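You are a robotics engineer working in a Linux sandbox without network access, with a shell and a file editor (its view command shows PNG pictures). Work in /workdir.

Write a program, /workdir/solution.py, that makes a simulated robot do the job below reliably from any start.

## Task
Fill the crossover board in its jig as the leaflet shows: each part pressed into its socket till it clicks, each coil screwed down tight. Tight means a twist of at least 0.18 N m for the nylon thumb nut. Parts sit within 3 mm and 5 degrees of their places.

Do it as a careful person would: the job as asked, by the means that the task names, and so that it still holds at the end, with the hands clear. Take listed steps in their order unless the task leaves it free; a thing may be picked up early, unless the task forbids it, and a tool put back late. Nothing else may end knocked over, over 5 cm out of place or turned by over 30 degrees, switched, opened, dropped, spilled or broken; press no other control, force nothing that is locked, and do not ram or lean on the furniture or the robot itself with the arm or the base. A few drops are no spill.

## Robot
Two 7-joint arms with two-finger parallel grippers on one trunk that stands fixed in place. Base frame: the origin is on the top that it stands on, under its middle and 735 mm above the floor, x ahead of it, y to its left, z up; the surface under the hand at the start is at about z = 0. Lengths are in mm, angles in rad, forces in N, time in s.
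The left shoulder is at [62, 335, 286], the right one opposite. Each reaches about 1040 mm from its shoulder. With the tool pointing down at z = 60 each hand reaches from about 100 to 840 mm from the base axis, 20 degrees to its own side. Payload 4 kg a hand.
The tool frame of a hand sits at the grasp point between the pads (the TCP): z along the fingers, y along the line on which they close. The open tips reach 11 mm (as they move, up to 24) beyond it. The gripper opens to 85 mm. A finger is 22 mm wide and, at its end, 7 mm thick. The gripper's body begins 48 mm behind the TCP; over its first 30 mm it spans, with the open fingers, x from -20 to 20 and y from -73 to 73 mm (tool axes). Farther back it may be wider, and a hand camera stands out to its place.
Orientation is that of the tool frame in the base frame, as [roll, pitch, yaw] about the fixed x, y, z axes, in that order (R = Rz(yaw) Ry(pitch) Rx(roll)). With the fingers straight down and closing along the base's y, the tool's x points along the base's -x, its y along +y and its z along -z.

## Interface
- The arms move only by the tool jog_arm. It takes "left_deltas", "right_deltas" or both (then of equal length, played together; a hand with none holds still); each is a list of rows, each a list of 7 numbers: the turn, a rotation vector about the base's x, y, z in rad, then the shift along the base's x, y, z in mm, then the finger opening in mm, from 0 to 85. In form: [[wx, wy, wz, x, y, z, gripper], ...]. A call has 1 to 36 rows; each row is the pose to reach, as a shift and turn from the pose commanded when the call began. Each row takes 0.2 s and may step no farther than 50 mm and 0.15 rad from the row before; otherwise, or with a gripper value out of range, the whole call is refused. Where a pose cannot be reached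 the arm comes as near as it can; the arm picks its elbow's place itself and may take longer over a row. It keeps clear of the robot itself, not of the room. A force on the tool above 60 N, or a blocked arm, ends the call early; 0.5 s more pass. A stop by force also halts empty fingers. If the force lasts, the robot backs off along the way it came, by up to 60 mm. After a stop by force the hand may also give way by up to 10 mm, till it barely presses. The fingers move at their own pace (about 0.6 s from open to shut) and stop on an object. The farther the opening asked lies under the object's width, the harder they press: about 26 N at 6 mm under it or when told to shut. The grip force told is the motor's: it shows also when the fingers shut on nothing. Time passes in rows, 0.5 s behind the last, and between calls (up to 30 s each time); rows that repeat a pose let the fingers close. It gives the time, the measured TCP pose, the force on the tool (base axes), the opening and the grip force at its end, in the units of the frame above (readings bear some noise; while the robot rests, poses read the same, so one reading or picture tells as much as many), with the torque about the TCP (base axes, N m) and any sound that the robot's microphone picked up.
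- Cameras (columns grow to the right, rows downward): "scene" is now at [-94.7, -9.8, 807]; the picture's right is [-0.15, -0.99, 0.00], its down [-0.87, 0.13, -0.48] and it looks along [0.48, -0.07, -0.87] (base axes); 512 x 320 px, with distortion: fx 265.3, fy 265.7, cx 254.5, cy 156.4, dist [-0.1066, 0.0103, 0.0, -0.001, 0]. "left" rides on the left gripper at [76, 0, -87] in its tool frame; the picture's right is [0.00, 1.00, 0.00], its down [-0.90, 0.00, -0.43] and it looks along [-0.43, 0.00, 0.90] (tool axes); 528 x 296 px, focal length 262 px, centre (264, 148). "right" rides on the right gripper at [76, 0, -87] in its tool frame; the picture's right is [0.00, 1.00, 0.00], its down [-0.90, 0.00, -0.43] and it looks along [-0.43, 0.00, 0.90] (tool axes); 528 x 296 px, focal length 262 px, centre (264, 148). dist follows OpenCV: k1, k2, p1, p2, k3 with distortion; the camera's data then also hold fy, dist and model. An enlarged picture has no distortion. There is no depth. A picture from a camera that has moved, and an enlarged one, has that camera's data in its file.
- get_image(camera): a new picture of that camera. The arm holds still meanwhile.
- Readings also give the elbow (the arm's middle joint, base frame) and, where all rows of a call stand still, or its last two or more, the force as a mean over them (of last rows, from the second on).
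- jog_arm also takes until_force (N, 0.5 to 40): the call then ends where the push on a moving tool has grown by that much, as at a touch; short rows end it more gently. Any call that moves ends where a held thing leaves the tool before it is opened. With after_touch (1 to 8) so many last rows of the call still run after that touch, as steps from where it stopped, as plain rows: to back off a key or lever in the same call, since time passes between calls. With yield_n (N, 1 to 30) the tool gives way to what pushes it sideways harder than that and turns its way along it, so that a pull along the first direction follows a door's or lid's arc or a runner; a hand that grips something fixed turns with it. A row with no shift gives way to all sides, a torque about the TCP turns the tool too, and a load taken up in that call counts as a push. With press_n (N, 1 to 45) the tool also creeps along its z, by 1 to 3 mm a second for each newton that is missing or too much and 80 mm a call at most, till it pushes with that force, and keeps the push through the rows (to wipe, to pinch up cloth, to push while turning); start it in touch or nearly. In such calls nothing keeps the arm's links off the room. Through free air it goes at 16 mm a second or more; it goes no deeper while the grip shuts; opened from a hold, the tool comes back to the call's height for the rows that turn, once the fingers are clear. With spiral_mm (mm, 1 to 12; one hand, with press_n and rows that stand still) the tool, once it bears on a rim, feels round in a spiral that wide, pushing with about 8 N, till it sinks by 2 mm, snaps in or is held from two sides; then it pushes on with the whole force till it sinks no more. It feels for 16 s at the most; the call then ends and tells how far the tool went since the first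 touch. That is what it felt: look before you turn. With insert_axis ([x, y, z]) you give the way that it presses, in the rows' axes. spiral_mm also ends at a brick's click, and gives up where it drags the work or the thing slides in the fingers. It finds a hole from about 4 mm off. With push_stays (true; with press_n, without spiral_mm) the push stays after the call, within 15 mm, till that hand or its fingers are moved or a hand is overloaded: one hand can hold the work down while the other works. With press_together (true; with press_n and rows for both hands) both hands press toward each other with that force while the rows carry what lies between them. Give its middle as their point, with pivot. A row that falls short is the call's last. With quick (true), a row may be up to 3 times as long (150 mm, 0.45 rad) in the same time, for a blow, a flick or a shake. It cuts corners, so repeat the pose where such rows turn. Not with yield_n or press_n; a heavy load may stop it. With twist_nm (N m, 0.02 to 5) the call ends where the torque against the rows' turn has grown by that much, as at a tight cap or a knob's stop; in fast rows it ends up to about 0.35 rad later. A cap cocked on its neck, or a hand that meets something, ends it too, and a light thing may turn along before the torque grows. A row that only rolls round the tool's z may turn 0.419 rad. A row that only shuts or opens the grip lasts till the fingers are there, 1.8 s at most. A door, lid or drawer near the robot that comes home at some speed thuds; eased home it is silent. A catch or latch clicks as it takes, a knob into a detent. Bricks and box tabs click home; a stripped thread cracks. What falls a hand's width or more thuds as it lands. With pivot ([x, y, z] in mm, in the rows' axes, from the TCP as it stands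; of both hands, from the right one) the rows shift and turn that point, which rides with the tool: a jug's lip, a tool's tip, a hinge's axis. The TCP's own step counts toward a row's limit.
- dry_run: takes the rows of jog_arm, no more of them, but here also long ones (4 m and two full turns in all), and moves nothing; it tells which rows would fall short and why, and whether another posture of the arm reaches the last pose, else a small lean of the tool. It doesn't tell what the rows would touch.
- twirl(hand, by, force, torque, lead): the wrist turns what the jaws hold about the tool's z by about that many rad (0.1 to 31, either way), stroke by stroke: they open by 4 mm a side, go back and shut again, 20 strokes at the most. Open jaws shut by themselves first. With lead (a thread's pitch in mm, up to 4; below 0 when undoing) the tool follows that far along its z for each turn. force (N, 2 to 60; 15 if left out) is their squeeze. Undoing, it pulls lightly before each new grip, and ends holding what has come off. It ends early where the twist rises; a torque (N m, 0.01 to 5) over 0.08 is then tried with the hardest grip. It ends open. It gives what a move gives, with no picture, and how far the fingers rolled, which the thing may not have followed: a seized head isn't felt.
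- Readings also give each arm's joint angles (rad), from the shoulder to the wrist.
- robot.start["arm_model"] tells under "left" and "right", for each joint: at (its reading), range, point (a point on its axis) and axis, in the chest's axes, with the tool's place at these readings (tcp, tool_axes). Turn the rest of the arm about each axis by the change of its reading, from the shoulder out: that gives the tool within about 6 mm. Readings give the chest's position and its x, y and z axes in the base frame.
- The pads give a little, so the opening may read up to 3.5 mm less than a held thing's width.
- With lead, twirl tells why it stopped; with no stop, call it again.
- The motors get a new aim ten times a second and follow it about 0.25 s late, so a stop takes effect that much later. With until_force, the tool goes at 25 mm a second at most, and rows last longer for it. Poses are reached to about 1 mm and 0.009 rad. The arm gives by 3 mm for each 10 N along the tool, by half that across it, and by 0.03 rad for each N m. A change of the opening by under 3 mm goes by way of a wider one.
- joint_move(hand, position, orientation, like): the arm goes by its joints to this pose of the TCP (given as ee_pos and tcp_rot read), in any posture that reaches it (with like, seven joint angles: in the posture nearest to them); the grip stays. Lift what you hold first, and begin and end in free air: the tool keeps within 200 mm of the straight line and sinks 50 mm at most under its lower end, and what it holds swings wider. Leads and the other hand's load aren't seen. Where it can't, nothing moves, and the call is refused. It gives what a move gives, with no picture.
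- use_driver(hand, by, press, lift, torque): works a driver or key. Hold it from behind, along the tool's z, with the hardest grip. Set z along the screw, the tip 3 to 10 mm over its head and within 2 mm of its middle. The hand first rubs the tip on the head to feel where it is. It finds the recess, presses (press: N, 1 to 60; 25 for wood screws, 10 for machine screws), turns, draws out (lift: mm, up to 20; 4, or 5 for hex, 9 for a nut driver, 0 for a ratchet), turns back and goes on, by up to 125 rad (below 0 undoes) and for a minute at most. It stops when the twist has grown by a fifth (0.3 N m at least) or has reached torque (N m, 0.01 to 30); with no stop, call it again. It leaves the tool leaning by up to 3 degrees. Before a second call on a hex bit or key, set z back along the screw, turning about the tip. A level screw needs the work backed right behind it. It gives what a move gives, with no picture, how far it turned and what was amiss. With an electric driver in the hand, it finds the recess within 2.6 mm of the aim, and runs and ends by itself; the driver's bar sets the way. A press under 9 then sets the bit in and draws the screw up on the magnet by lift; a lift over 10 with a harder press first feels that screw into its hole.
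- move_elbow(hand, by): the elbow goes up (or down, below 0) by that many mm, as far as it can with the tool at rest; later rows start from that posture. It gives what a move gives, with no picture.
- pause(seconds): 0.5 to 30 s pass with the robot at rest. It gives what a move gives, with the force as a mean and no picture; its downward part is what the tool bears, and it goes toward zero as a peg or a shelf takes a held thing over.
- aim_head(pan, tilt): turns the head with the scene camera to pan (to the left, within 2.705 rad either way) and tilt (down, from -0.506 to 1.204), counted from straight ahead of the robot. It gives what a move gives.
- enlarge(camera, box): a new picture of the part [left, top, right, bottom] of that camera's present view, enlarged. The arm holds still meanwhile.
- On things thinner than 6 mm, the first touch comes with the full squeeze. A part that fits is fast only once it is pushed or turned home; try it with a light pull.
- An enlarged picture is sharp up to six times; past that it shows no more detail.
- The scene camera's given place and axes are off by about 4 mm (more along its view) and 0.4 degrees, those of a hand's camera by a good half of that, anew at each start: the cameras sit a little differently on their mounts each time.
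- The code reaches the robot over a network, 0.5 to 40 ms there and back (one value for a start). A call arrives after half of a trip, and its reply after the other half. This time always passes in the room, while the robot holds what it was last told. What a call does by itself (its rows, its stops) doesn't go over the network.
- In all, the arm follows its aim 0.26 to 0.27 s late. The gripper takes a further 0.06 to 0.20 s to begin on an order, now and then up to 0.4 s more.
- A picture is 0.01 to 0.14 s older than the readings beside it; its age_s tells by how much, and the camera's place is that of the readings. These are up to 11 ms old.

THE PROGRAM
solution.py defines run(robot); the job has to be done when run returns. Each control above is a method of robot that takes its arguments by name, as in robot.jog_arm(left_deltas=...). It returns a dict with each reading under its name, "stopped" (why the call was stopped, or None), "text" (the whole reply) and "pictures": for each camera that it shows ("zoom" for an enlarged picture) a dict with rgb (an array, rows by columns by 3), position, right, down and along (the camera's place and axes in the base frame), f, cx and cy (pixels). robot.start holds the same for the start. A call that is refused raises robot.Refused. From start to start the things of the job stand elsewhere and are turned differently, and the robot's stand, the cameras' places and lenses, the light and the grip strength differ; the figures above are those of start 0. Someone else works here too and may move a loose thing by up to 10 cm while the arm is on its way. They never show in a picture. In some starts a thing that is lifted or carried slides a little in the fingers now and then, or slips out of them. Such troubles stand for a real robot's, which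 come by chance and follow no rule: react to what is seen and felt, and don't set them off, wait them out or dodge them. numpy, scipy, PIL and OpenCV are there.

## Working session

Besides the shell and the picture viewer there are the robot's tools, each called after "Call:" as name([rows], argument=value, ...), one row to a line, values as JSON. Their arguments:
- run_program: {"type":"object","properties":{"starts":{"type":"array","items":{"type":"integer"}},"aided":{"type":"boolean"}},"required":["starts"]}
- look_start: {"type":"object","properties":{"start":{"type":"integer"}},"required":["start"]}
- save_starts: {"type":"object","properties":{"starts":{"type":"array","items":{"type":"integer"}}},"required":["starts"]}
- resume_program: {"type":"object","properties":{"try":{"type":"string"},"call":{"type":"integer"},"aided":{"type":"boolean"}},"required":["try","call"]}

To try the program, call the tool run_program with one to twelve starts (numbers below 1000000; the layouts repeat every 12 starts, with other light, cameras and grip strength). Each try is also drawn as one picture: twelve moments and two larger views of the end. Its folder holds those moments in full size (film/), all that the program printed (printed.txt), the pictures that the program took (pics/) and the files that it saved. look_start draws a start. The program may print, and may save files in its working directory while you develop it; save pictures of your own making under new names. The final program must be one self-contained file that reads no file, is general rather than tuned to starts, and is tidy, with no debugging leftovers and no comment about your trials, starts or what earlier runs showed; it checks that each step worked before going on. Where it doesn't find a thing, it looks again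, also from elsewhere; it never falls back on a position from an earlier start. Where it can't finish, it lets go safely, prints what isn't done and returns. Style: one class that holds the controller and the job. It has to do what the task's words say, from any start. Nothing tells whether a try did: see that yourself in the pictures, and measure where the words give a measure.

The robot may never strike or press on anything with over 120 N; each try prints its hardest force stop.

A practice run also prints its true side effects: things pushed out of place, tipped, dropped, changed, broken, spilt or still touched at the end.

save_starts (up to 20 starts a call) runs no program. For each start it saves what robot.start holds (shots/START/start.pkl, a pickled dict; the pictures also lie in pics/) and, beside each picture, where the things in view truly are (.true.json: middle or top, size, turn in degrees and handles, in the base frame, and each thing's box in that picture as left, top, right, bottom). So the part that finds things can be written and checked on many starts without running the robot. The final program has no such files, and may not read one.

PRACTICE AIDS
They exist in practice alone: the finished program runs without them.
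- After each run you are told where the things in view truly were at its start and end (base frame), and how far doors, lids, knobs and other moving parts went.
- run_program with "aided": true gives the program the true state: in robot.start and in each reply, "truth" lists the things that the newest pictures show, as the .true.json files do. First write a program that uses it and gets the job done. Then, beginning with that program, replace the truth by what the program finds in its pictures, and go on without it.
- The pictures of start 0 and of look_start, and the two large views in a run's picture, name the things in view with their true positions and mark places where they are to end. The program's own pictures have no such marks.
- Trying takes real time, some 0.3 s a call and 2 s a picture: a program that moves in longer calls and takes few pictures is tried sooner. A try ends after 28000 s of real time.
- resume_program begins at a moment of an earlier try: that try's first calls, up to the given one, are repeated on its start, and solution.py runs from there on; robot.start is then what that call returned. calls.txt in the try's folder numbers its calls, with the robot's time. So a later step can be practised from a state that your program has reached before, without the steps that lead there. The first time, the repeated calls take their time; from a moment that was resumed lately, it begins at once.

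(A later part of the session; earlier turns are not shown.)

```bash
cd /workdir; cat src/58_job.py src/56_work.py
```

```text
    # ------------------------------------------------------------ the job

    def find(self, name):
        """A measured part of this name, with all that lies round it measured too."""
        for search in (self.survey, lambda: self.survey(everywhere=True), None):
            while True:
                known = [thing for thing in self.things if thing.name == name]
                thing = min(known, key=lambda thing: thing.failures, default=None)
                spots = [spot for spot in self.things if not spot.name and
                         (np.linalg.norm(spot.place - thing.place) < 65 if thing else name in names_for(spot.colour))]
                if spots:
                    self.examine(max(spots, key=lambda spot: spot.strength + (spot.colour == KINDS[name].colour)))
                elif thing:
                    return thing
                else:
                    break
            if search:
                search()
        raise LookupError(f"no {name} is to be found")

    def fetch(self, name, target):
        """Pick up a part by a grip from which it gets to its target. Gives the hand that has it."""
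        for _ in range(5):
            thing = self.find(name)
            grips = [grip for hand in HANDS if (grip := self.grip_to_finish(hand, thing, target))]
            if grips:
                grip = min(grips, key=lambda grip: grip.cost)
                self.pick_up(thing, grip)
                return grip.hand
            self.make_room(thing)
        raise RuntimeError(f"there is no grip on the {name}")

    def make_room(self, thing):
        """Move a part to a free spot, or else the nearest part that can be moved."""
        near = [part for part in self.things if part.name and np.linalg.norm(part.place - thing.place) < 65]
        near.sort(key=lambda part: np.linalg.norm(part.place - thing.place))
        for part in near:
            if grip := self.grip_to_move(part):
                self.pick_up(part, grip)
                return self.set_aside(grip.hand)
        for part in near:
            if plan := self.drag_plan(part):
                return self.drag(part, plan)
        thing.failures += 1
        raise RuntimeError(f"there is no room to grip the {thing.name}")

    def install(self, name, target):
        if name == "thumb nut" and not any(np.linalg.norm((coil.T - target)[:2, 3]) < 5 for coil in self.mounted):
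            raise LookupError("a thumb nut's coil isn't on its stud")
        hand = self.fetch(name, target)
        if KINDS[name].pitch:
            hand, part = other(hand), self.plug_in(hand, target)
        else:
            part = self.mount_nut(hand, target) if name == "thumb nut" else self.mount_coil(hand, target)
        self.let_go(hand, 2 if name == "thumb nut" else 8)
        self.mounted.append(Record(name=name, T=part))
        height = self.stands_out(hand, name, part)
        if np.isinf(height):
            self.miss(self.mounted.pop().T[:3, 3])
            raise RuntimeError(f"the {name} isn't in its place")
        if height > 2.5:
            raise LookupError(f"the {name} stands {height:.0f} mm too high")

    def recover(self):
        """Draw the hands back, put down what they hold, and look where something went missing."""
        for hand in sorted(HANDS, key=lambda hand: bool(self.load[hand])):
            T, load = self.tool(hand), self.load[hand]
            if not load and self.now[hand + "_opening"] > self.grip[hand] + 2.5:
                self.set_grip(hand, self.opening(hand) + 8)
            if self.room(hand, T, self.obstacles() + self.arm_solids(other(hand)) + self.load_solids(other(hand)), load=load) < 12:
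                self.slide(hand, shifted(T, 45 * Z) if load else backed(T, APPROACH), 5, until_force=15)
        for hand in HANDS:
            if self.load[hand]:
                self.set_aside(hand)
        while self.leads:
            self.scan(self.leads.pop())

    def attempt(self, action, *arguments, tries=6):
        """Whether an action works in one of several tries."""
        for k in range(tries):
            try:
                if k:
                    self.recover()
                action(*arguments)
                return True
            except RuntimeError as trouble:
                print(f"Trouble at {self.now['time']:.0f} s: {trouble}.")
            except LookupError as lack:
                print(f"Giving up a step: {lack}.")
                break
        return False

    def steps(self):
        """The parts in the leaflet's order, each with its pose in the board's frame."""
        return ([(name, pose((x, y, KINDS[name].half[2] - SOCKET_HEIGHT))) for name, x, y in STUDS]
                + [("thumb nut", pose((x, y, 2 * KINDS[name].half[2]))) for name, x, y in STUDS]
                + [(name, pose((x, y, KINDS[name].half[2]), turn(2, angle * DEG))) for name, x, y, angle in SOCKETS])

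    def run(self):
        undone = self.steps()
        if self.attempt(self.find_the_board, tries=3) and self.attempt(self.survey, tries=3):
            self.to_do, undone = [(name, self.board @ T) for name, T in undone], []
            for step in self.steps():
                if not self.attempt(self.install, *self.to_do[0]):
                    undone.append(step)
                self.to_do.pop(0)
        self.attempt(self.recover, tries=2)
        for hand in HANDS:
            self.attempt(self.park, hand, tries=2)
        for name, T in undone:
            print(f"Not done: the {name} at {T[:2, 3].round()} on the board.")


def run(robot):
    Job(robot).run()

    # ------------------------------------------------------------ picking up and putting down

    def close_on(self, hand, width):
        """Close the fingers, and make sure that they hold something of this width."""
        self.set_grip(hand, width - SQUEEZE)
        if not -4.5 < self.now[hand + "_opening"] - width < 2.5:
            raise RuntimeError(f"the {hand} hand closed to {self.opening(hand)} mm on a width of {width:.0f} mm")

    def let_go(self, hand, play=8):
        """Open the fingers and draw them back."""
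        self.load[hand] = None
        self.set_grip(hand, self.opening(hand) + play)
        self.slide(hand, backed(self.tool(hand), APPROACH), 20)

    def come_in(self, hand, goal):
        """Move the open fingers in along their own axis, and make sure that they meet nothing."""
        for by, step in ((34, 12), (16, 4), (5, 3), (0, 2), (0, 1), (0, 1), (0, 1)):
            met = self.slide(hand, backed(goal, by), step, until_force=4 if by < 30 else 8)["stopped"]
            distance = gap(self.tool(hand), goal)[0]
            if met or distance < 1.1:
                break
        if distance > (2 if met else 3):
            raise RuntimeError(f"the {hand} hand met something {distance:.0f} mm before its grip")

    def pick_up(self, thing, grip):
        hand, name, T = grip.hand, thing.name, thing.T
        self.park(other(hand))
        self.grip[hand] = grip.opening
        self.travel(hand, backed(T @ grip.T, APPROACH))
        view = self.close_up(hand, thing.place, 4 * KINDS[name].half.max() + 50)
        view.blinds += self.obstacles(thing)
        fit, expected = (judge(name, [view], P) for P in (lying_fit(name, [view], T, (1.2, 0.9, 0.6, 0.4)), T))
        thing.name, thing.failures = None, thing.failures + 1
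        self.leads.append(thing.place)
        if fit.seen > 8 and expected.quality < 0.3 and (fit.quality < 0.2 or gap(fit.T, T)[0] > 1.5):
            raise RuntimeError(f"the {name} isn't where it was")
        self.failed_grips.append(T @ grip.T)
        self.come_in(hand, T @ grip.T)
        self.close_on(hand, grip.width)
        held = inverse(grip.T)
        held[[0, 2], 3] = (inverse(self.tool(hand)) @ T)[[0, 2], 3]
        self.load[hand] = Record(name=name, T=held, width=grip.width, failures=thing.failures)
        self.forget(thing)
        self.leads.pop()
        if self.slide(hand, shifted(self.tool(hand), grip.lift), 5, until_force=12)["stopped"]:
            raise RuntimeError(f"the {name} caught on something")
        self.failed_grips.pop()

    def set_aside(self, hand):
        """Put the load down on a free spot of the bench."""
        load, (T, part) = self.load[hand], self.parking_place(hand)
        self.park(other(hand))
        self.travel(hand, shifted(T, 40 * Z))
        self.jog(hand, shifted(T, np.outer(np.r_[36:10:-4, 10:-3:-1.5], Z)), until_force=4)
        self.things.append(Record(name=None, colour=KINDS[load.name].colour, place=part[:3, 3], strength=2, failures=load.failures))
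        self.let_go(hand, 16)

    def drag(self, thing, plan):
        """Bear on a part with the shut fingers, and slide it into the open."""
        hand = plan.hand
        self.park(other(hand))
        self.grip[hand] = 0
        self.travel(hand, backed(plan.T, APPROACH))
        thing.name, thing.failures = None, thing.failures + 1
        self.leads.append(thing.place)
        self.slide(hand, backed(plan.T, 6), 5, until_force=4)
        self.slide(hand, backed(plan.T, -4), 1.5, until_force=3)
        self.jog(hand, straight(self.tool(hand), shifted(self.tool(hand), plan.by), 5), press_n=6, insert_axis=[0, 0, -1])
        self.slide(hand, backed(self.tool(hand), APPROACH), 20)
        thing.place = thing.place + plan.by
        self.examine(thing)
        self.scan(self.leads.pop())

    # ------------------------------------------------------------ from hand to hand

    def view_of_load(self, camera, hand):
        return self.close_up(camera, self.load_pose(hand)[:3, 3], 3 * KINDS[self.load[hand].name].half.max() + 55)

    def measure_load(self, hand, views):
        """Find how the load sits in the fingers."""
        load, tool = self.load[hand], self.tool(hand)
        fit = measure_held(load.name, views, tool, tool @ load.T)
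        if fit.quality < 0.2:
            raise RuntimeError(f"the {load.name} can't be made out in the {hand} hand")
        load.T = inverse(tool) @ fit.T

    def inspect_load(self, hand, stations):
        """Measure the load with the other hand's camera from these poses, and with the hand's own."""
        views = []
        for T in stations:
            self.slide(other(hand), T)
            views.append(self.view_of_load(other(hand), hand))
        views.append(self.view_of_load(hand, hand))
        self.measure_load(hand, views)
        self.load[hand].seen_at = self.load_in_own_view(hand, views[-1])

    def load_in_own_view(self, hand, view):
        """The load's pose in the tool frame as the hand's own camera alone puts it."""
        load, tool = self.load[hand], self.tool(hand)
        T = tool @ load.T
        prior = T, stiffness_of(tool[:3, :3], (2, 0.1, 2), (0.3, 5, 0.3))
        fits = [judge(load.name, [view], fine_fit(load.name, [view], T, prior, reaches)) for reaches in ((0.6, 0.4, 0.3), (3, 2, 1.2, 0.6, 0.4, 0.3))]
        return inverse(tool) @ rather(*fits).T

    def hand_over(self, giver, target):
        """Pass the load to the other hand, which takes it by its top end. Gives the poses for inspecting it."""
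        taker, load, grip = other(giver), self.load[giver], self.present_grip(giver)
        plan = self.handover_plan(giver, load.name, grip, takeovers(load.name, grip.T, grip.width, 1.0, 5.5), target)
        if not plan:
            raise RuntimeError(f"the {load.name} can't be handed over")
        self.travel(giver, plan.T @ grip.T)
        self.grip[taker] = round(plan.taker.width + 8)
        self.travel(taker, plan.T @ backed(plan.taker.T, APPROACH))
        self.measure_load(giver, [self.view_of_load(camera, giver) for camera in HANDS])
        goals = [self.load_pose(giver) @ option.T for option in takeovers(load.name, inverse(load.T), load.width, 1.2, 4.5)]
        goals = [T for T in goals if gap(T, self.tool(taker))[1] < 0.6]
        if not goals:
            raise RuntimeError(f"the {load.name} has slid too far for a handover")
        self.slide(taker, backed(goals[0], APPROACH))
        self.come_in(taker, goals[0])
        self.close_on(taker, plan.taker.width)
        held = inverse(goals[0]) @ self.load_pose(giver)
        held[[0, 2], 3] = (inverse(self.tool(taker)) @ self.load_pose(giver))[[0, 2], 3]
        self.load[taker] = Record(name=load.name, T=held, width=plan.taker.width, failures=load.failures)
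        stations = inspection_poses(self.tool(giver))
        self.let_go(giver, 9 + load.width - self.opening(giver))
        return self.tool(taker), stations

    # ------------------------------------------------------------ mounting

    def hover(self, hand, target):
        """Carry the load to above its place. Gives the pose that it is to get."""
        seat = self.seating(hand, self.load[hand].name, self.present_grip(hand), target, 0)
        if not seat:
            raise RuntimeError(f"the {hand} hand can't bring the {self.load[hand].name} to its place")
        self.park(other(hand))
        self.travel(hand, shifted(seat.T, 45 * Z))
        return seat.part

    def lower(self, hand, part, rim, inside):
        """Lower the load till it touches. It meets the rim at one height, and is inside below the other. Gives what was heard."""
        goal = part @ inverse(self.load[hand].T)
        self.settle(hand, shifted(goal, (rim + 4) * Z), 0.3)
        heights = np.r_[np.arange(rim + 3, rim - 7, -1), np.arange(rim - 8, -3, -2)]
        heard = self.jog(hand, shifted(goal, np.outer(heights, Z)), until_force=4)["text"]
        if self.height_over(hand, part) > inside:
            heard += self.press(hand, 10, spiral_mm=3)
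        if self.height_over(hand, part) > inside:
            raise RuntimeError(f"the {self.load[hand].name} doesn't find its way in")
        return heard

    def press(self, hand, force, **options):
        return self.jog(hand, [self.tool(hand)] * 3, press_n=force, insert_axis=[0, 0, -1], **options)["text"]

    def height_over(self, hand, part):
        return self.load_pose(hand)[2, 3] - part[2, 3]

    def put_on_stud(self, hand, target, rim, inside):
        part, gripped = self.hover(hand, target), self.load[hand].T
        self.measure_load(hand, [self.view_of_load(hand, hand)])
        if gap(gripped, self.load[hand].T)[0] > 2.5:
            raise RuntimeError(f"the {self.load[hand].name} has slid in the fingers")
        self.lower(hand, part, rim, inside)
        return part

    def mount_coil(self, hand, target):
        return self.put_on_stud(hand, target, 2 * KINDS[self.load[hand].name].half[2] + STUD_EXCESS, 2.5)

    def mount_nut(self, hand, target):
        part = self.put_on_stud(hand, target, STUD_EXCESS, (STUD_EXCESS + THREAD_LENGTH) / 2)
        self.run_nut_down(hand, target[:3, 3])
        for torque in NUT_TORQUES:
            reply = self.call("twirl", hand=hand, by=10, lead=1.0, force=45, torque=torque)
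            self.grip[hand] = self.opening(hand)
            if "rose to the torque" in reply["text"]:
                return part
            if "nothing" in reply["text"]:
                break
        self.miss(target[:3, 3])
        raise RuntimeError("the thumb nut doesn't get tight")

    def run_nut_down(self, hand, seat):
        """Grip the nut anew on its axis, and turn it down in wide strokes till it is about a turn short of its seat."""
        width, height, self.load[hand] = self.load[hand].width, THREAD_LENGTH, None
        middle = pose(seat + (tip_reach(width) - 3) * Z, axes(-Z, seat - self.arms[hand].shoulder))
        angle = spin_of(middle[:3, :3].T @ self.tool(hand)[:3, :3])[2]
        self.set_grip(hand, width + 8)
        self.settle(hand, middle @ pose(-height * Z, turn(2, angle)))
        while height > 1.9:
            back, on = np.linspace(angle, -STROKE / 2, 15)[1:], np.r_[np.linspace(-STROKE / 2, STROKE / 2, 12), STROKE / 2]
            heights = height - np.r_[0 * back, on - on[0]] / (2 * np.pi)
            openings = [self.grip[hand]] * len(back) + [round(width - SQUEEZE)] * (len(on) - 1) + [self.grip[hand]]
            if self.jog(hand, middle @ pose(np.outer(-heights, Z), turn(2, np.r_[back, on])), openings, twist_nm=0.15)["stopped"]:
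                break
            angle, height = on[-1], heights[-1]

    def plug_in(self, giver, target):
        hand, name = other(giver), self.load[giver].name
        show, stations = self.hand_over(giver, target)
        for k in range(3):
            if k:
                self.travel(hand, show)
                self.travel(giver, stations[0])
            self.inspect_load(hand, stations)
            part = self.hover(hand, target)
            if not self.has_slid(hand):
                break
        heard = self.lower(hand, part, PIN_LENGTH + 1, PIN_LENGTH + 0.4)
        for force, options in ((16, {}), (16, dict(spiral_mm=3)), (30, {})):
            heard += self.press(hand, force, **options)
            if "snap" in heard or "click" in heard:
                return part
        raise RuntimeError(f"the {name} doesn't click in")

    def has_slid(self, hand):
        """Whether the load's edges have moved in the picture of the hand's own camera since it was measured."""
        load, view = self.load[hand], self.view_of_load(hand, hand)
        before, now = (outline(load.name, self.tool(hand) @ T, view, view.blinds) for T in (load.seen_at, self.load_in_own_view(hand, view)))
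        shifts = (now.pixels - before.pixels)[before.weight > 0, 1] / pixels_per_mm(view, self.load_pose(hand)[:3, 3])
        return len(shifts) > 0 and (abs(shifts.mean()) > 0.7 or np.abs(shifts).max() > 1.5)

    def stands_out(self, hand, name, part):
        """How far a mounted part stands above its place, as the hand's camera sees it; infinite if it isn't there."""
        views, prior = [self.close_up(hand, part[:3, 3], 4 * KINDS[name].half.max() + 50)], stiffness_of(np.eye(3), (0.2, 0.2, 5), (1, 1, 1))
        for last in (False, True):
            views[-1].blinds += [s for thing in self.mounted if thing.T is not part for s in part_solids(thing.name, thing.T)[:1]]
            fits = [judge(name, views, fine_fit(name, views, T, (T, prior), (1.2, 0.9, 0.6, 0.4))) for T in shifted(part, np.outer([0, 2, 4, 6], Z))]
            fit = rather(fits[0], best_of(fits))
            height = fit.T[2, 3] - part[2, 3] if fit.quality > 0.15 else np.inf
            if height < 1.5 or last:
                return height
            views.append(self.look(hand, part[:3, 3], 200, 40, 135, views))
```

```bash
cd /workdir; cat src/00_head.py src/50_robot.py
```

```text
"""Fill the crossover board: coils onto their studs, thumb nuts tight, then the plug-in parts.

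The plug-in parts lie on their sides. One hand picks a part up, the other takes it over by its top
end, and presses it into its socket. Things are measured by fitting their edges in enlarged pictures
of the hand cameras, which are first calibrated on the rings of the sockets.

Lengths are in mm and poses are 4 x 4 matrices. A part's frame sits in the middle of its body, with
x along its row of pins and z from the pins to its top. The board's frame sits on top of its middle
socket, with x toward the studs.
"""
from bisect import bisect_left
from functools import lru_cache
from itertools import islice, product
from types import SimpleNamespace as Record

import cv2
import numpy as np
from scipy.optimize import least_squares, minimize
from scipy.spatial.transform import Rotation

HANDS = ("left", "right")
DEG = np.pi / 180
X, Y, Z = np.eye(3)


def kind_of_part(colour, size, pitch=0.0, bore=0.0, is_round=False, takes_wires=False):
    return Record(colour=colour, half=np.array(size) / 2, pitch=pitch, bore=bore, is_round=is_round, takes_wires=takes_wires)


KINDS = {
    "large coil": kind_of_part("coil", (55.8, 55.8, 24), bore=7.4, is_round=True),
    "medium coil": kind_of_part("coil", (45.8, 45.8, 20), bore=7.4, is_round=True),
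    "small coil": kind_of_part("coil", (35.8, 35.8, 17), bore=7.4, is_round=True),
    "thumb nut": kind_of_part("white", (23.6, 23.6, 14), bore=6.6, is_round=True),
    "resistor": kind_of_part("white", (30, 11, 16), pitch=21),
    "red capacitor": kind_of_part("red", (26, 11, 20), pitch=18),
    "yellow capacitor": kind_of_part("yellow", (32, 18, 28), pitch=24),
    "blue capacitor": kind_of_part("blue", (20, 20, 34), pitch=8, is_round=True),
    "fuse": kind_of_part("orange", (20, 9, 16), pitch=13),
    "grey terminal block": kind_of_part("grey", (21, 14, 17), pitch=10.5, takes_wires=True),
    "green terminal block": kind_of_part("green", (21, 14, 17), pitch=10.5, takes_wires=True),
    "rack": kind_of_part("wood", (110, 210, 12)),
    "carton": kind_of_part("wood", (158, 239, 80)),
}
# A nut is a dished wheel on a narrower boss: radius and height of the wheel's two rims, and the depth of the dish.
NUT_RIMS, NUT_DISH = ((11.45, 7.0), (11.7, -3.5)), 1.2
PIN_LENGTH = 6.0
LIMB_RADIUS = 54.0
# Turned farther inward than this, an arm would reach round the pole that carries the head.
POLE_BEARING = 1.9
HAND_CAMERA = np.array([[0, -0.9018, -0.4321, 76], [1, 0, 0, 0], [0, -0.4321, 0.9018, -87], [0, 0, 0, 1]])

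# How far a hand comes in along its fingers, and the wrist's stroke on a nut (rad).
APPROACH = 55.0
STROKE = 4.4
# The fingers are told to close this far under a part's width.
SQUEEZE = 9.0
# The twists (N m) tried on a nut in turn, for fingers that slip on it; all are over the 0.18 that is asked for.
NUT_TORQUES = (0.3, 0.27, 0.24, 0.24, 0.24)
# The play of each open finger beside a part, the room then wanted round the hand, and what that choice costs.
GRIP_PLAYS = ((5, 3, 0), (3, 2, 0.8), (2, 1, 2))

# The leaflet: each stud's coil and place, and in their order the parts with their sockets (x, y, turn).
STUDS = (("large coil", 57, 88), ("medium coil", 57, 0), ("small coil", 57, -85))
SOCKETS = (
    ("resistor", 0, 76, 0), ("resistor", 0, 0, 0), ("resistor", 0, -38, 0),
    ("red capacitor", -48, 66, 90), ("red capacitor", -48, -66, 90),
    ("yellow capacitor", 0, 38, 0), ("yellow capacitor", 0, -76, 0),
    ("blue capacitor", 0, 114, 0), ("blue capacitor", 0, -114, 0),
    ("fuse", -48, 22, 90),
    ("green terminal block", -48, 110, 90), ("grey terminal block", -48, -22, 90), ("grey terminal block", -48, -110, 90),
)
SOCKET_HEIGHT = 7.0
SOCKET_LEVEL = 20.8
STUD_EXCESS = 10.0
THREAD_LENGTH = 6.7
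BENCH_HALF_WIDTH = 590.0

# The corners of the tent that the leaflet forms, over the middle of its footprint.
LEAFLET = np.array([(x, y, z) for x, z in ((-96, 0), (96, 0), (61, 257)) for y in (-211, 211)], float)

# Ranges of hue and saturation, once the table has its usual tint.
TABLE_TINT = np.float32([0.95, 1.0, 1.05])
HUES = {"red": (340, 8, 0.5, 1), "orange": (8, 33, 0.62, 1), "yellow": (40, 68, 0.62, 1), "green": (95, 158, 0.35, 1),
        "teal": (162, 200, 0.4, 1), "blue": (202, 250, 0.55, 1), "wood": (12, 48, 0.2, 0.95)}



# ---------------------------------------------------------------- the controller and the job

class Job:
    """Drives the robot through the job. A step that fails raises RuntimeError and is tried anew."""

    def __init__(self, robot):
        self.robot, self.now = robot, robot.start
        self.arms = {hand: arm_of(robot.start["arm_model"][hand], robot.start["chest position"]) for hand in HANDS}
        self.grip = dict.fromkeys(HANDS, 85)
        self.load = dict.fromkeys(HANDS)
        self.mounts = {"left": HAND_CAMERA, "right": HAND_CAMERA, "scene": np.eye(4)}
        self.board = self.leaflet = self.head = None
        self.trunk = trunk_solids(self.arms.values())
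        self.fixtures, self.things, self.mounted, self.leads, self.failed_grips, self.to_do = [], [], [], [], [], []
        self.has_dropped = self.has_moved = False

    # ------------------------------------------------------------ readings

    def call(self, control, **arguments):
        try:
            reply = getattr(self.robot, control)(**arguments)
        except self.robot.Refused as refusal:
            raise RuntimeError(f"{control} was refused: {refusal}") from None
        if "left_ee_pos" in reply:
            self.now = reply
        self.has_moved = control not in ("pause", "enlarge")
        for hand, load in self.load.items():
            let_slip = hand + "_deltas" in arguments and "left the tool" in (reply.get("stopped") or "")
            if load and (let_slip or self.now[hand + "_opening"] < self.grip[hand] + 2.5):
                self.miss(self.load_pose(hand)[:3, 3])
                self.load[hand] = None
                raise RuntimeError(f"the {load.name} slipped out of the {hand} hand")
        return reply

    def miss(self, place):
        """Note that a part has fallen down here, to be looked for."""
        self.leads.append(place * [1, 1, 0])
        self.has_dropped = True

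    def tool(self, hand):
        return pose(self.now[hand + "_ee_pos"], Rotation.from_euler("xyz", self.now[hand + "_tcp_rot"]).as_matrix())

    def joints(self, hand):
        return np.array(self.now[hand + "_joint angles"])

    def opening(self, hand):
        return min(85, max(0, round(self.now[hand + "_opening"])))

    def load_pose(self, hand):
        return self.tool(hand) @ self.load[hand].T

    def present_grip(self, hand):
        return Record(T=inverse(self.load[hand].T), width=self.load[hand].width)

    # ------------------------------------------------------------ what is in the way

    def arm_solids(self, hand):
        return limb_solids(forward(self.arms[hand], self.joints(hand))[0]) + moved(self.tool(hand), hand_solids(self.opening(hand)))

    def load_solids(self, hand):
        return part_solids(self.load[hand].name, self.load_pose(hand)) if self.load[hand] else []

    def standing_solids(self):
        """The trunk, the board as filled so far, what stands round it, and the desk to the right of the bench."""
        solids = self.trunk + [s for thing in self.fixtures + self.mounted for s in part_solids(thing.name, thing.T)]
        if self.board is not None:
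            solids += board_solids(self.board) + [block((-600, 600), (-BENCH_HALF_WIDTH - 30, -1200), (-20, 200), self.board)]
        return solids + (leaflet_solids(self.leaflet) if self.leaflet is not None else [])

    def obstacles(self, without=None):
        solids = self.standing_solids()
        for thing in self.things:
            if thing is not without:
                radius = 32 if thing.colour == "coil" else 21
                solids += part_solids(thing.name, thing.T) if thing.name else [solid(pose(thing.place), (radius, radius, 12), True)]
        return solids

    def room(self, hand, poses, solids, opening=None, load=None):
        """The least room for the hand at these poses: of its fingers and load, and of all behind them less a margin."""
        fingers, body = hand_skin(self.grip[hand] if opening is None else opening)
        if load:
            fingers = np.vstack([fingers] + [skin(s, 9) for s in part_solids(load.name, load.T)])
        return min(clearance(solids, placed(poses, fingers), floor=-3).min(), clearance(solids, placed(poses, body), 26).min() - 6)

    def limb_room(self, hand, q, solids):
        places = forward(self.arms[hand], q)[0]
        others = [s for s in solids if np.linalg.norm(s.T[:2, 3] - self.arms[hand].base[:2]) > 1]
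        return clearance(others, limb_points(places), 100).min() - LIMB_RADIUS

    # ------------------------------------------------------------ moving

    def rows(self, hand, path, openings=None):
        T = self.tool(hand)
        turns = spin_of(path[:, :3, :3] @ T[:3, :3].T)
        for before, vector in zip(turns, turns[1:]):
            if np.linalg.norm(vector - before) > np.pi:
                vector -= 2 * np.pi * unit(vector)
        return np.c_[turns, path[:, :3, 3] - T[:3, 3], openings or [self.grip[hand]] * len(path)].tolist()

    def jog(self, hand, path, openings=None, **options):
        """Run through up to 36 poses. Unless the options ask for a stop, one is a failure."""
        reply = self.call("jog_arm", **{hand + "_deltas": self.rows(hand, np.asarray(path), openings)}, **options)
        if "left the tool" in (reply["stopped"] or ""):
            return self.jog(hand, path, openings, **options)
        if reply["stopped"] and not options:
            raise RuntimeError(f"the {hand} hand was stopped: {reply['stopped']}")
        return reply

    def slide(self, hand, T, step=40.0, **options):
        return self.jog(hand, straight(self.tool(hand), T, step)[:36], **options)

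    def settle(self, hand, T, within=0.45):
        """Go straight to a pose nearby and correct what is amiss."""
        for _ in range(4):
            self.jog(hand, [*straight(self.tool(hand), T, 20), T])
            distance, angle = gap(self.tool(hand), T)
            if distance < within and angle < within / 50:
                return
        if distance > 2 + within:
            raise RuntimeError(f"the {hand} hand doesn't reach its pose")

    def set_grip(self, hand, opening):
        self.grip[hand] = int(np.clip(round(opening), 0, 85))
        return self.jog(hand, [self.tool(hand)])

    def falls_short(self, hand, path):
        return f"{hand} hand would fall short" in self.call("dry_run", **{hand + "_deltas": self.rows(hand, path)})

    def raise_elbow(self, hand):
        arm = self.arms[hand]
        q, strain = posture(arm, self.tool(hand))
        sag = forward(arm, q)[0][3, 2] - forward(arm, self.joints(hand))[0][3, 2]
        if np.isfinite(strain) and sag > 14:
            self.call("move_elbow", hand=hand, by=float(sag))

    def route(self, hand, stations):
        """Joint angles and tool poses, a row apart, on the way by the joints through these poses."""
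        arm, start = self.arms[hand], self.tool(hand)
        goals, strain = posture(arm, np.array(stations))
        if not np.isfinite(strain).all():
            return None
        here, strain = posture(arm, start)
        here = here if np.isfinite(strain) and abs(here[6] - self.joints(hand)[6]) < 2 else self.joints(hand)
        q = np.vstack([np.linspace(a, b, 600) for a, b in zip([here, *goals], goals)])
        T = forward(arm, q)[1]
        effort = np.maximum(np.linalg.norm(np.diff(T[:, :3, 3], axis=0), axis=1) / 40,
                            np.linalg.norm(spin_of(T[1:, :3, :3] @ np.swapaxes(T[:-1, :3, :3], 1, 2)), axis=1) / 0.12).cumsum()
        picks = np.searchsorted(effort, np.linspace(0, effort[-1], int(effort[-1]) + 2)[1:-1])
        return np.vstack([q[picks], goals[-1:]]), np.concatenate([T[picks], stations[-1][None]])

    def travel(self, hand, goal):
        """Go to a pose through free air, over what is in the way."""
        start, solids = self.tool(hand), self.obstacles() + self.arm_solids(other(hand)) + self.load_solids(other(hand))
        ends = np.array([start, goal])

        def leeway(q, poses):
            return min(self.room(hand, poses, solids, load=self.load[hand]), self.limb_room(hand, q, solids) + 8)

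        at_ends, ways = leeway(posture(self.arms[hand], ends)[0], ends), []
        for height, hub in DETOURS:
            up, over = ([shifted(T, (height - T[2, 3]) * Z)] if height > T[2, 3] + 5 else [] for T in ends)
            if route := self.route(hand, up + ([self.outward(hand, *hub)] if hub else []) + over + [goal]):
                ways.append((leeway(*route), route))
                if ways[-1][0] >= min(14, at_ends - 0.5) or len(ways) > 7 and ways[-1][0] >= min(6, at_ends - 0.5):
                    break
        room, route = max(ways, key=lambda way: way[0], default=(-np.inf, None))
        if room < min(3, at_ends - 3):
            raise RuntimeError(f"the {hand} hand finds no free way")
        self.follow(hand, *route)

    def follow(self, hand, q, path):
        while len(path):
            count = min(len(path), 36)
            while count and self.falls_short(hand, path[:count]):
                count //= 2
            if count:
                self.jog(hand, path[:count])
            else:
                count = min(len(path), 6)
                T = path[count - 1]
                self.call("joint_move", hand=hand, position=T[:3, 3].tolist(), like=q[count - 1].tolist(),
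                          orientation=Rotation.from_matrix(T[:3, :3]).as_euler("xyz").tolist())
            self.raise_elbow(hand)
            q, path = q[count:], path[count:]

    def outward(self, hand, bearing, reach, height):
        """The pose with the tool down at a bearing from the shoulder, counted toward the hand's own side."""
        R = turn(2, bearing * DEG * (1 if hand == "left" else -1))
        return pose(self.arms[hand].base * [1, 1, 0] + R @ [reach, 0, height], R @ axes(-Z, X))

    def rest_pose(self, hand):
        return self.outward(hand, 66, 400, 300)

    def resting_solids(self, hand):
        q, _ = posture(self.arms[hand], self.rest_pose(hand))
        return limb_solids(forward(self.arms[hand], q)[0]) + moved(self.rest_pose(hand), hand_solids(85))

    def park(self, hand):
        if gap(self.tool(hand), self.rest_pose(hand))[0] > 20:
            self.travel(hand, self.rest_pose(hand))

    # ------------------------------------------------------------ pictures

    def picture(self, camera, box):
        """An enlarged picture. It is a little older than the readings, so the arms first come to rest."""
        if self.has_moved:
            self.call("pause", seconds=0.5)
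        shot = self.call("enlarge", camera=camera, box=[int(round(edge)) for edge in box])["pictures"]["zoom"]
        if camera == "scene":
            given = self.head = pose(shot["position"], axes(shot["along"], shot["right"]))
            blinds = self.trunk + self.arm_solids("left") + self.arm_solids("right")
        else:
            given = self.tool(camera)
            blinds = moved(given, finger_solids(self.opening(camera))) + self.arm_solids(other(camera)) + self.trunk
        return new_view(shot["rgb"], shot["f"], (shot["cx"], shot["cy"]), given @ self.mounts[camera], blinds)

    def close_up(self, camera, point, span):
        """An enlarged picture that shows about this many mm from left to right round a point."""
        shot = self.robot.start["pictures"][camera]
        T = self.tool(camera) @ self.mounts[camera] if camera in HANDS else self.head
        whole, size = new_view(None, shot["f"], (shot["cx"], shot["cy"]), T), np.array(shot["rgb"].shape[1::-1])
        half = size / 2 * np.clip(span * pixels_per_mm(whole, point) / size[0], 1 / 6, 1)
        middle = np.clip(project(whole, point), half, size - half)
        return self.picture(camera, [*(middle - half), *(middle + half)])

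    def viewpoint(self, hand, point, distance, slant, views=(), without=None, twist=0):
        """An easy, free pose from which the hand's camera sees a point at about this slant, and not as these views do."""
        mount, solids = self.mounts[hand], self.obstacles(without) + self.resting_solids(other(hand))
        R = np.repeat(LOOKING_DOWN, len(SIGHT_LINES), axis=0)
        sight = (R @ mount[:3, :3] @ np.tile(SIGHT_LINES, (len(LOOKING_DOWN), 1))[..., None])[..., 0]
        eyes = point - distance * sight
        poses = pose(eyes - R @ mount[:3, 3], R)
        q, cost = posture(self.arms[hand], poses)
        cost += 3 * np.abs(np.arccos(-sight[:, 2]) - slant * DEG) + 0.5 * np.abs(q - self.joints(hand)).max(1) + 2 * (1 + R[:, 2, 2])
        for view in views:
            cost += 5 * np.maximum(40 * DEG - np.arccos(np.clip(sight @ unit(point - view.T[:3, 3]), -1, 1)), 0)
            cost += 4 * np.maximum(twist * DEG - np.arccos(np.clip(R[:, :, 1] @ view.T[:3, 0], -1, 1)), 0)
        halo = np.broadcast_to(point + 12 * np.array([X, -X, Y, -Y, 0 * X]) + 6 * Z, (len(eyes), 5, 3))
        screens = [s for s in solids if 0 < distance_to([s], point) < distance]
        cost += hidden(screens, halo, eyes[:, None]) @ [0.7, 0.7, 0.7, 0.7, 4] + np.linalg.norm(point - self.arms[hand].shoulder) / 250
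        for k in np.argsort(cost)[:min(400, np.isfinite(cost).sum())]:
            if self.room(hand, poses[k], solids) > 16 and self.limb_room(hand, q[k], solids) > 20:
                return Record(hand=hand, T=poses[k], cost=cost[k])
        return Record(hand=None, T=None, cost=np.inf)

    def look(self, hand, point, distance, slant, span, views=(), without=None, twist=0):
        viewpoint = self.viewpoint(hand, point, distance, slant, views, without, twist)
        if viewpoint.T is None:
            raise RuntimeError(f"the {hand} camera has no view of {np.round(point)}")
        self.travel(hand, viewpoint.T)
        return self.close_up(hand, point, span)
```

```bash
cd /workdir; cat src/52_find.py src/54_plan.py
```

```text
    # ------------------------------------------------------------ finding things

    def scene_plan(self):
        """The bench as the head sees it, with the arms swung aside."""
        for hand in HANDS:
            self.park(hand)
        middle = -170 if self.board is None else self.board[1, 3]
        self.call("aim_head", pan=float(middle / 1700), tilt=1.1)
        tiles = [self.picture("scene", (x, y, x + 184, y + 115)) for y in (102, 35, 170) for x in (164, 0, 328)]
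        return plan_view(tiles, (-120, 780), (middle - 650, middle + 650), 10)

    def note_standing(self, plan):
        """Note the leaflet, the racks and the cartons."""
        covered = silhouette(plan, plan.blinds + board_solids(self.board))
        if self.leaflet is None:
            self.leaflet = find_leaflet(plan, covered)
        if self.leaflet is not None:
            plan.blinds += leaflet_solids(self.leaflet)
        for found in find_wooden(plan, covered | silhouette(plan, plan.blinds)):
            same = [old for old in self.fixtures if gap(old.T, found.T)[0] < 100]
            if self.on_bench(found.T[:3, 3])[0] and all(found.score > old.score for old in same):
                self.fixtures = [old for old in self.fixtures if not any(old is s for s in same)] + [found]

    def on_bench(self, places):
        local = np.abs(placed(inverse(self.board), np.reshape(places, (-1, 3))))
        return (local[:, 1] < BENCH_HALF_WIDTH - 15) & (local[:, 0] < 375)

    def in_the_open(self, places, margin=0.0):
        """Whether places lie on the bench and not under the leaflet, in a carton or in the robot."""
        solids = self.trunk + [s for thing in self.fixtures if thing.name == "carton" for s in part_solids(thing.name, thing.T)]
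        if self.leaflet is not None:
            solids.append(block(*np.stack([LEAFLET.min(0), LEAFLET.max(0)], 1), self.leaflet))
        return self.on_bench(places) & (distance_to(solids, np.reshape(places, (-1, 3))) > margin)

    def note_spots(self, plan, places):
        """Note the spots that may be loose parts. Tells at which of these places one would have been seen."""
        solids = plan.blinds + board_solids(self.board)[1 if self.has_dropped else 0:] + (leaflet_solids(self.leaflet) if self.leaflet is not None else [])
        solids += [s for thing in self.fixtures + self.mounted if thing.name != "rack" for s in part_solids(thing.name, thing.T)]
        covered = cv2.dilate(silhouette(plan, solids).astype(np.uint8), np.ones((5, 5))) > 0
        for spot in spots_in(plan, covered):
            same = [thing for thing in self.things if np.linalg.norm((thing.place - spot.place)[:2]) < (26 if spot.colour == "coil" else 17)
                    and set(names_for(thing.colour)) & set(names_for(spot.colour))]
            for thing in same:
                thing.strength = max(thing.strength, spot.strength)
            if not same and self.in_the_open(spot.place)[0]:
                self.things.append(spot)
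        seen = cv2.erode((plan.seen & ~covered).astype(np.uint8), np.ones((15, 15)), borderValue=0)
        return sample(seen, project(plan, places)[None])[0] > 0

    def find_the_board(self):
        """Find the board, and learn from its rings how the cameras sit."""
        plan = self.scene_plan()
        self.board = find_board(plan)
        if self.board is None:
            raise RuntimeError("the board isn't in sight")
        self.note_standing(plan)
        middle = placed(self.board, [(-20, 0, 0)])[0]
        views = {"scene": [self.close_up("scene", middle, 380)]}
        for hand in HANDS:
            self.park(other(hand))
            views[hand] = []
            for _ in range(3):
                views[hand].append(self.look(hand, middle, 240, 27, 290, views[hand], twist=75))
        sightings = [(camera, view, find_rings(view, self.board)) for camera in views for view in views[camera]]
        if any(sum(np.isfinite(rings[:, 0]).sum() > 7 for camera, _, rings in sightings if camera == hand) < 2 for hand in HANDS):
            raise RuntimeError("the sockets aren't in sight")
        self.board, corrections = calibrate(sightings, self.board)
        self.mounts = {camera: mount @ corrections[camera] for camera, mount in self.mounts.items()}
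        self.leaflet, self.fixtures = None, []

    def survey(self, everywhere=False):
        """Look over the bench with the head, and with the hands where the head doesn't see, or everywhere."""
        places = placed(self.board, [(x, y, 10 - SOCKET_LEVEL) for x in range(-330, 210, 15) for y in range(-540, 541, 15)])
        plan = self.scene_plan()
        self.note_standing(plan)
        places = places[self.in_the_open(places, 25) & (distance_to(board_solids(self.board), places) > 25)]
        unseen = places[~self.note_spots(plan, places) | everywhere]
        for _ in range(12 if everywhere else 3):
            near = np.linalg.norm(unseen[:, None] - unseen, axis=-1) < 150
            if not len(unseen) or near.sum(1).max() < 45:
                break
            cluster = near[near.sum(1).argmax()]
            seen = self.scan(unseen[cluster].mean(0), unseen)
            unseen = unseen[~seen & ~cluster] if seen[cluster].mean() < 0.5 else unseen[~seen]

    def scan(self, point, places=np.zeros((1, 3)), distance=390):
        """Look for things round a point with a hand's camera. Tells which of these places it saw."""
        hand = self.looking_hand(point, distance, 0)
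        if not hand:
            return np.zeros(len(places), bool)
        self.park(other(hand))
        self.travel(hand, self.viewpoint(hand, point, distance, 0).T)
        tiles = [self.picture(hand, (x, y, x + 300, y + 168)) for y in (0, 128) for x in (0, 228)]
        plan = plan_view(tiles, *((middle - 0.8 * distance, middle + 0.8 * distance) for middle in point[:2]), 10)
        self.note_standing(plan)
        return self.note_spots(plan, places)

    def looking_hand(self, point, distance, slant, without=None):
        """The empty hand that has the easiest view of a point, or None."""
        viewpoints = [self.viewpoint(hand, point, distance, slant, without=without) for hand in HANDS if not self.load[hand]]
        return min(viewpoints, key=lambda viewpoint: viewpoint.cost).hand if viewpoints else None

    def forget(self, thing):
        self.things = [kept for kept in self.things if kept is not thing]

    def levels_at(self, place):
        """The heights of the surfaces on which a part near this place may lie."""
        tops = [(part_solids(rack.name, rack.T)[0], 2 * rack.T[2, 3]) for rack in self.fixtures if rack.name == "rack"]
        tops += [(board_solids(self.board)[0], level) for level in (SOCKET_LEVEL - SOCKET_HEIGHT, SOCKET_LEVEL)]
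        depths = [(-distance_to([solid(s.T, s.half + 99 * Z)], place), level) for s, level in tops]
        return [0] * all(depth < 15 for depth, _ in depths) + [level for depth, level in depths if depth > -5]

    def examine(self, spot):
        """Look at a spot from two sides, and from two more if in doubt. It becomes a measured part, or is forgotten."""
        hand, views = self.looking_hand(spot.place, 200, 22, spot), []
        spot.strength -= 1
        if not hand or spot.strength < -2:
            return self.forget(spot)
        self.park(other(hand))
        taken = [part_solids(thing.name, thing.T)[0] for thing in self.things + self.mounted if thing.name]
        for slant, least in ((22, 0.38), (35, 0.3)):
            for _ in range(2):
                views.append(self.look(hand, spot.place, 200, slant, 175 if spot.colour == "coil" else 135, views, spot))
                views[-1].blinds += self.standing_solids()
            fits = identify(views, spot, self.levels_at(spot.place), taken)
            sound = [fit for fit in fits if fit.quality > least and fit.score > 42]
            if len(sound) == len(fits):
                break
        self.forget(spot)
        for fit in sound:
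            colour = KINDS[fit.name].colour
            for thing in self.things:
                explained = thing.colour in ("white", "grey", colour) or colour == "coil"
                if not thing.name and explained and distance_to(part_solids(fit.name, fit.T), thing.place) < 2:
                    self.forget(thing)
            self.things.append(Record(name=fit.name, T=fit.T, colour=colour, place=fit.T[:3, 3], strength=2, failures=spot.failures))

    # ------------------------------------------------------------ planning

    def free_grips(self, hand, thing, dislike):
        """The grips on a thing that this hand can take and lift, the best first. dislike gives a cost for grips in the thing's frame."""
        arm, solids = self.arms[hand], self.obstacles(thing) + self.resting_solids(other(hand))
        poses, widths, costs = grips_on(thing.name, thing.T)
        q, strain = posture(arm, poses)
        strain += 0.4 * posture(arm, shifted(poses, -APPROACH * poses[:, :3, 2]))[1] + 0.12 * np.abs(q[:, 6])
        for T in self.failed_grips:
            strain += 1.2 * ((np.linalg.norm(poses[:, :3, 3] - T[:3, 3], axis=1) < 15) & (poses[:, :3, 0] @ T[:3, 0] > 0.96))
        plays, margins, extras = np.array(GRIP_PLAYS).T
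        costs = (costs + strain + dislike(thing.name, inverse(thing.T) @ poses))[:, None] + extras
        order = np.argsort(costs, axis=None)[:np.isfinite(costs).sum()]
        near = [s for s in solids if distance_to([s], thing.place) < 90]
        body = np.vstack([skin(s, 9) for s in part_solids(thing.name, thing.T)])
        touching, blocked = min(clearance(near, body, floor=-99).min(), 1), {}
        for k, option in zip(*np.unravel_index(order, costs.shape)):
            T, opening, turned = poses[k], round(widths[k] + 2 * plays[option]), poses[k, :3, :3].tobytes()
            if blocked.get(turned, 0) > 12 or clearance(near, placed(T, hand_skin(opening)[0]), 4, -3).min() < margins[option]:
                continue
            way_in = min(self.room(hand, backed(T, [0, 12, 28, APPROACH]), solids, opening), self.room(hand, T, solids, round(widths[k])))
            if way_in < margins[option] or self.limb_room(hand, q[k], solids) < 10:
                blocked[turned] = blocked.get(turned, 0) + (1 if way_in > -12 else 5)
                continue
            for way in (Z, -T[:3, 2]):
                lifts = np.outer([5, 14, 28, 45], way)
                if (clearance(near, body + lifts[:, None]).min() > touching - 1.5 and np.isfinite(posture(arm, shifted(T, lifts[-1]))[1])
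                        and self.room(hand, shifted(T, lifts), solids, round(widths[k])) >= margins[option]):
                    yield Record(hand=hand, T=inverse(thing.T) @ T, width=widths[k], opening=opening, lift=lifts[-1], cost=costs[k, option])
                    break

    def seating(self, hand, name, grip, target, margin=1.5):
        """The easiest free tool pose at which a grip (in the part's frame) has the part at its target, or None."""
        kind, arm, solids = KINDS[name], self.arms[hand], self.obstacles() + self.resting_solids(other(hand))
        turns = turn(2, np.arange(0, 360, 15 if kind.bore else 180) * DEG)
        parts = target @ pose(R=np.vstack([turns, turns @ turn(0, np.pi)]) if kind.bore else turns)
        poses = parts @ grip.T
        q, cost = posture(arm, poses)
        cost += 0.3 * posture(arm, shifted(poses, 45 * Z))[1] + 0.15 * np.abs(q[:, 6])
        cost[poses[:, 2, 2] > (-0.99 if name == "thumb nut" else -0.3)] = np.inf
        for k in np.argsort(cost)[:np.isfinite(cost).sum()]:
            T = shifted(poses[k], 3 * Z)
            ways = np.vstack([shifted(T, np.outer([0, 20, 45], Z)), backed(T, [15, 30, 50])])
            if self.room(hand, ways, solids, round(grip.width + 7)) > margin and self.limb_room(hand, q[k], solids) > 10:
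                return Record(T=poses[k], part=parts[k], cost=cost[k])
        return None

    def meeting(self, hand, giver, taker):
        """The easiest free pose of the part for a handover from this hand, or None."""
        parts, solids = meeting_poses(hand, giver.T, taker.T), self.obstacles()
        hands, grips = (hand, other(hand)), (giver, taker)
        postures = [posture(self.arms[h], parts @ grip.T) for h, grip in zip(hands, grips)]
        over_board = distance_to(board_solids(self.board)[:1], parts[:, :3, 3] * [1, 1, 0]) < 40
        cost = sum(strain + 0.05 * np.abs(q[:, 6]) for q, strain in postures) + parts[:, 2, 3] / 120 + 0.5 * over_board
        for k in np.argsort(cost)[:min(250, np.isfinite(cost).sum())]:
            ways = [parts[k] @ np.vstack([backed(giver.T, [0, 70]), inspection_poses(giver.T)]),
                    parts[k] @ backed(taker.T, [0, APPROACH])]
            limbs = [limb_solids(forward(self.arms[h], q[k])[0]) for h, (q, _) in zip(hands, postures)]
            if all(self.room(h, way, solids + limb, 50) > 12 and self.limb_room(h, q[k], solids + limb) > 20 and posture(self.arms[h], way)[1].max() < 2
                   for h, way, limb, (q, _) in zip(hands, ways, limbs[::-1], postures)):
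                return Record(T=parts[k], cost=cost[k])
        return None

    def handover_plan(self, hand, name, giver, takers, target):
        """Which of these grips the other hand takes the part over with, and where, so that it can seat it; or None."""
        plans = []
        for taker in takers[:2]:
            seat = self.seating(other(hand), name, taker, target)
            meeting = seat and self.meeting(hand, giver, taker)
            if meeting:
                plans.append(Record(taker=taker, T=meeting.T, cost=taker.cost + seat.cost + 0.5 * meeting.cost - 2))
        return min(plans, key=lambda plan: plan.cost, default=None)

    def grip_to_finish(self, hand, thing, target):
        """The best grip of this hand from which the thing gets to its target without being put down, or None."""
        best, tried, name = None, {}, thing.name
        if not KINDS[name].bore and not np.isfinite(posture(self.arms[other(hand)], target @ pose(28 * Z, turn(2, np.array([0, np.pi])) @ axes(-Z, X)))[1]).any():
            return None
        for grip in islice(self.free_grips(hand, thing, hopeless), 600):
            if best and grip.cost > best.cost - best.sequel + 0.8 or sum(tried.values()) > 14:
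                break
            turned = np.round(grip.T[:3, :3], 2).tobytes()
            if tried.get(turned, 0) > (0 if KINDS[name].bore else 1):
                continue
            takers = [] if KINDS[name].bore else takeovers(name, grip.T, grip.width)
            if not KINDS[name].bore and not takers:
                continue
            tried[turned] = tried.get(turned, 0) + 1
            sequel = self.handover_plan(hand, name, grip, takers, target) if takers else self.seating(hand, name, grip, target)
            if sequel and (best is None or grip.cost + sequel.cost < best.cost):
                best, grip.sequel, grip.cost = grip, sequel.cost, grip.cost + sequel.cost
        return best

    def grip_to_move(self, thing):
        """The best grip for putting a thing somewhere else, or None."""
        grips = [grip for hand in HANDS for grip in islice(self.free_grips(hand, thing, lambda *grips: 3.0 * ~can_lay_flat(*grips)), 1)]
        return min(grips, key=lambda grip: grip.cost, default=None)

    def parking_place(self, hand):
        """The tool's and the load's pose for putting it down in the open, so that it can be mounted from there."""
        name, grip, arm = self.load[hand].name, self.present_grip(hand), self.arms[hand]
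        solids = self.obstacles() + self.resting_solids(other(hand))
        level = pose(R=axes(resting_side(name, grip.T), grip.T[:3, 1]).T)
        points = [skin(s, 5) for s in part_solids(name)] + [placed(grip.T, hand_skin(round(grip.width + 16))[0])]
        level = shifted(level, -placed(level, np.vstack(points))[:, 2].min() * Z)
        places = placed(self.board, [(x, y, -SOCKET_LEVEL) for x in range(-220, 200, 15) for y in range(-420, 421, 15)]) * [1, 1, 0]
        places = places[self.in_the_open(places)]
        reach = np.array([np.linalg.norm((places - a.shoulder)[:, :2], axis=1) for a in self.arms.values()])
        cost = (np.maximum(np.abs(reach - 470) - 150, 0).sum(0) / 60 + np.linalg.norm(places - self.tool(hand)[:3, 3], axis=1) / 500
                - np.minimum(distance_to(solids, places + 4 * Z), 80) / 12 - openness(solids, places + 4 * Z) / 30)
        best = np.argsort(cost)[:60]
        parts = (pose(places[best, None], turn(2, np.arange(0, 360, 20) * DEG)) @ level).reshape(-1, 4, 4)
        q, strain = posture(arm, parts @ grip.T)
        cost = np.repeat(cost[best], 18) + strain + posture(arm, shifted(parts @ grip.T, 40 * Z))[1] + 0.2 * np.abs(q[:, 6])
        target, choices = next((T for kind, T in self.to_do if kind == name), None), []
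        for k in np.argsort(cost)[:np.isfinite(cost).sum()]:
            T, thing = parts[k] @ grip.T, Record(name=name, T=parts[k], place=parts[k, :3, 3])
            if any(gap(part, parts[k])[0] < 40 and gap(part, parts[k])[1] < 1 for _, part in choices):
                continue
            if self.room(hand, backed(T, [0, APPROACH]), solids, round(grip.width + 16)) > 2 and self.limb_room(hand, q[k], solids) > 10:
                choices.append((T, parts[k]))
                if target is None or not can_lay_flat(name, grip.T) or any(self.grip_to_finish(h, thing, target) for h in HANDS):
                    return choices[-1]
                if len(choices) == 5:
                    break
        if not choices:
            raise RuntimeError(f"there is no free spot for the {name}")
        return choices[0]

    def drag_plan(self, thing):
        """A pose at which shut fingers bear on a part's top, and a free shift that gets the part into the open; or None."""
        solids, tip = self.obstacles(thing), tip_reach(0)
        body = np.vstack([skin(s, 9) for s in part_solids(thing.name, thing.T)])
        touching, shifts = min(clearance(solids, body, floor=-99).min(), 1), grid_of(150, 15)
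        gain = openness(solids, thing.place + shifts) - np.linalg.norm(shifts, axis=1) / 6
        better = [shifts[k] for k in np.argsort(-gain) if gain[k] > gain[len(gain) // 2] + 8 and self.in_the_open(thing.place + shifts[k], 20)[0]]
        ways = [way for by in better for way in [np.linspace(0 * by, by, 9)] if clearance(solids, body + way[:, None], floor=-99).min() > touching - 1.5]
        R = np.array([spin(tilt * DEG * turn(2, way * DEG) @ X) @ turn(2, yaw * DEG) @ axes(-Z, X)
                      for tilt, way in [(0, 0), *product((10, 20, 30), range(0, 360, 30))] for yaw in range(0, 360, 15)])
        corners = np.c_[np.clip(-6 * R[:, 2, :2], -1, 1) * [9, 5], np.full(len(R), tip)]
        poses = pose(thing.place + extent(thing.name, thing.T[2, :3]) * Z - (R @ corners[..., None])[..., 0], R)
        plans = []
        for hand in HANDS:
            q, strain = posture(self.arms[hand], poses)
            for k in np.nonzero(np.isfinite(strain))[0]:
                room = self.room(hand, backed(poses[k], [0, 25, APPROACH]), solids, 0)
                if room > 1 and self.limb_room(hand, q[k], solids) > 10:
                    plans.append(Record(hand=hand, T=poses[k], room=min(room, 10), cost=strain[k] + 5 * (1 + R[k, 2, 2]) - min(room, 10) / 4))
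        for way, plan in product(ways[:20], sorted(plans, key=lambda plan: plan.cost)[:20]):
            path = np.vstack([shifted(plan.T, way), shifted(backed(plan.T, APPROACH), way[-1:])])
            if self.room(plan.hand, path, solids, 0) > 0.7 * plan.room and np.isfinite(posture(self.arms[plan.hand], path)[1]).all():
                plan.by = way[-1]
                return plan
        return None
```

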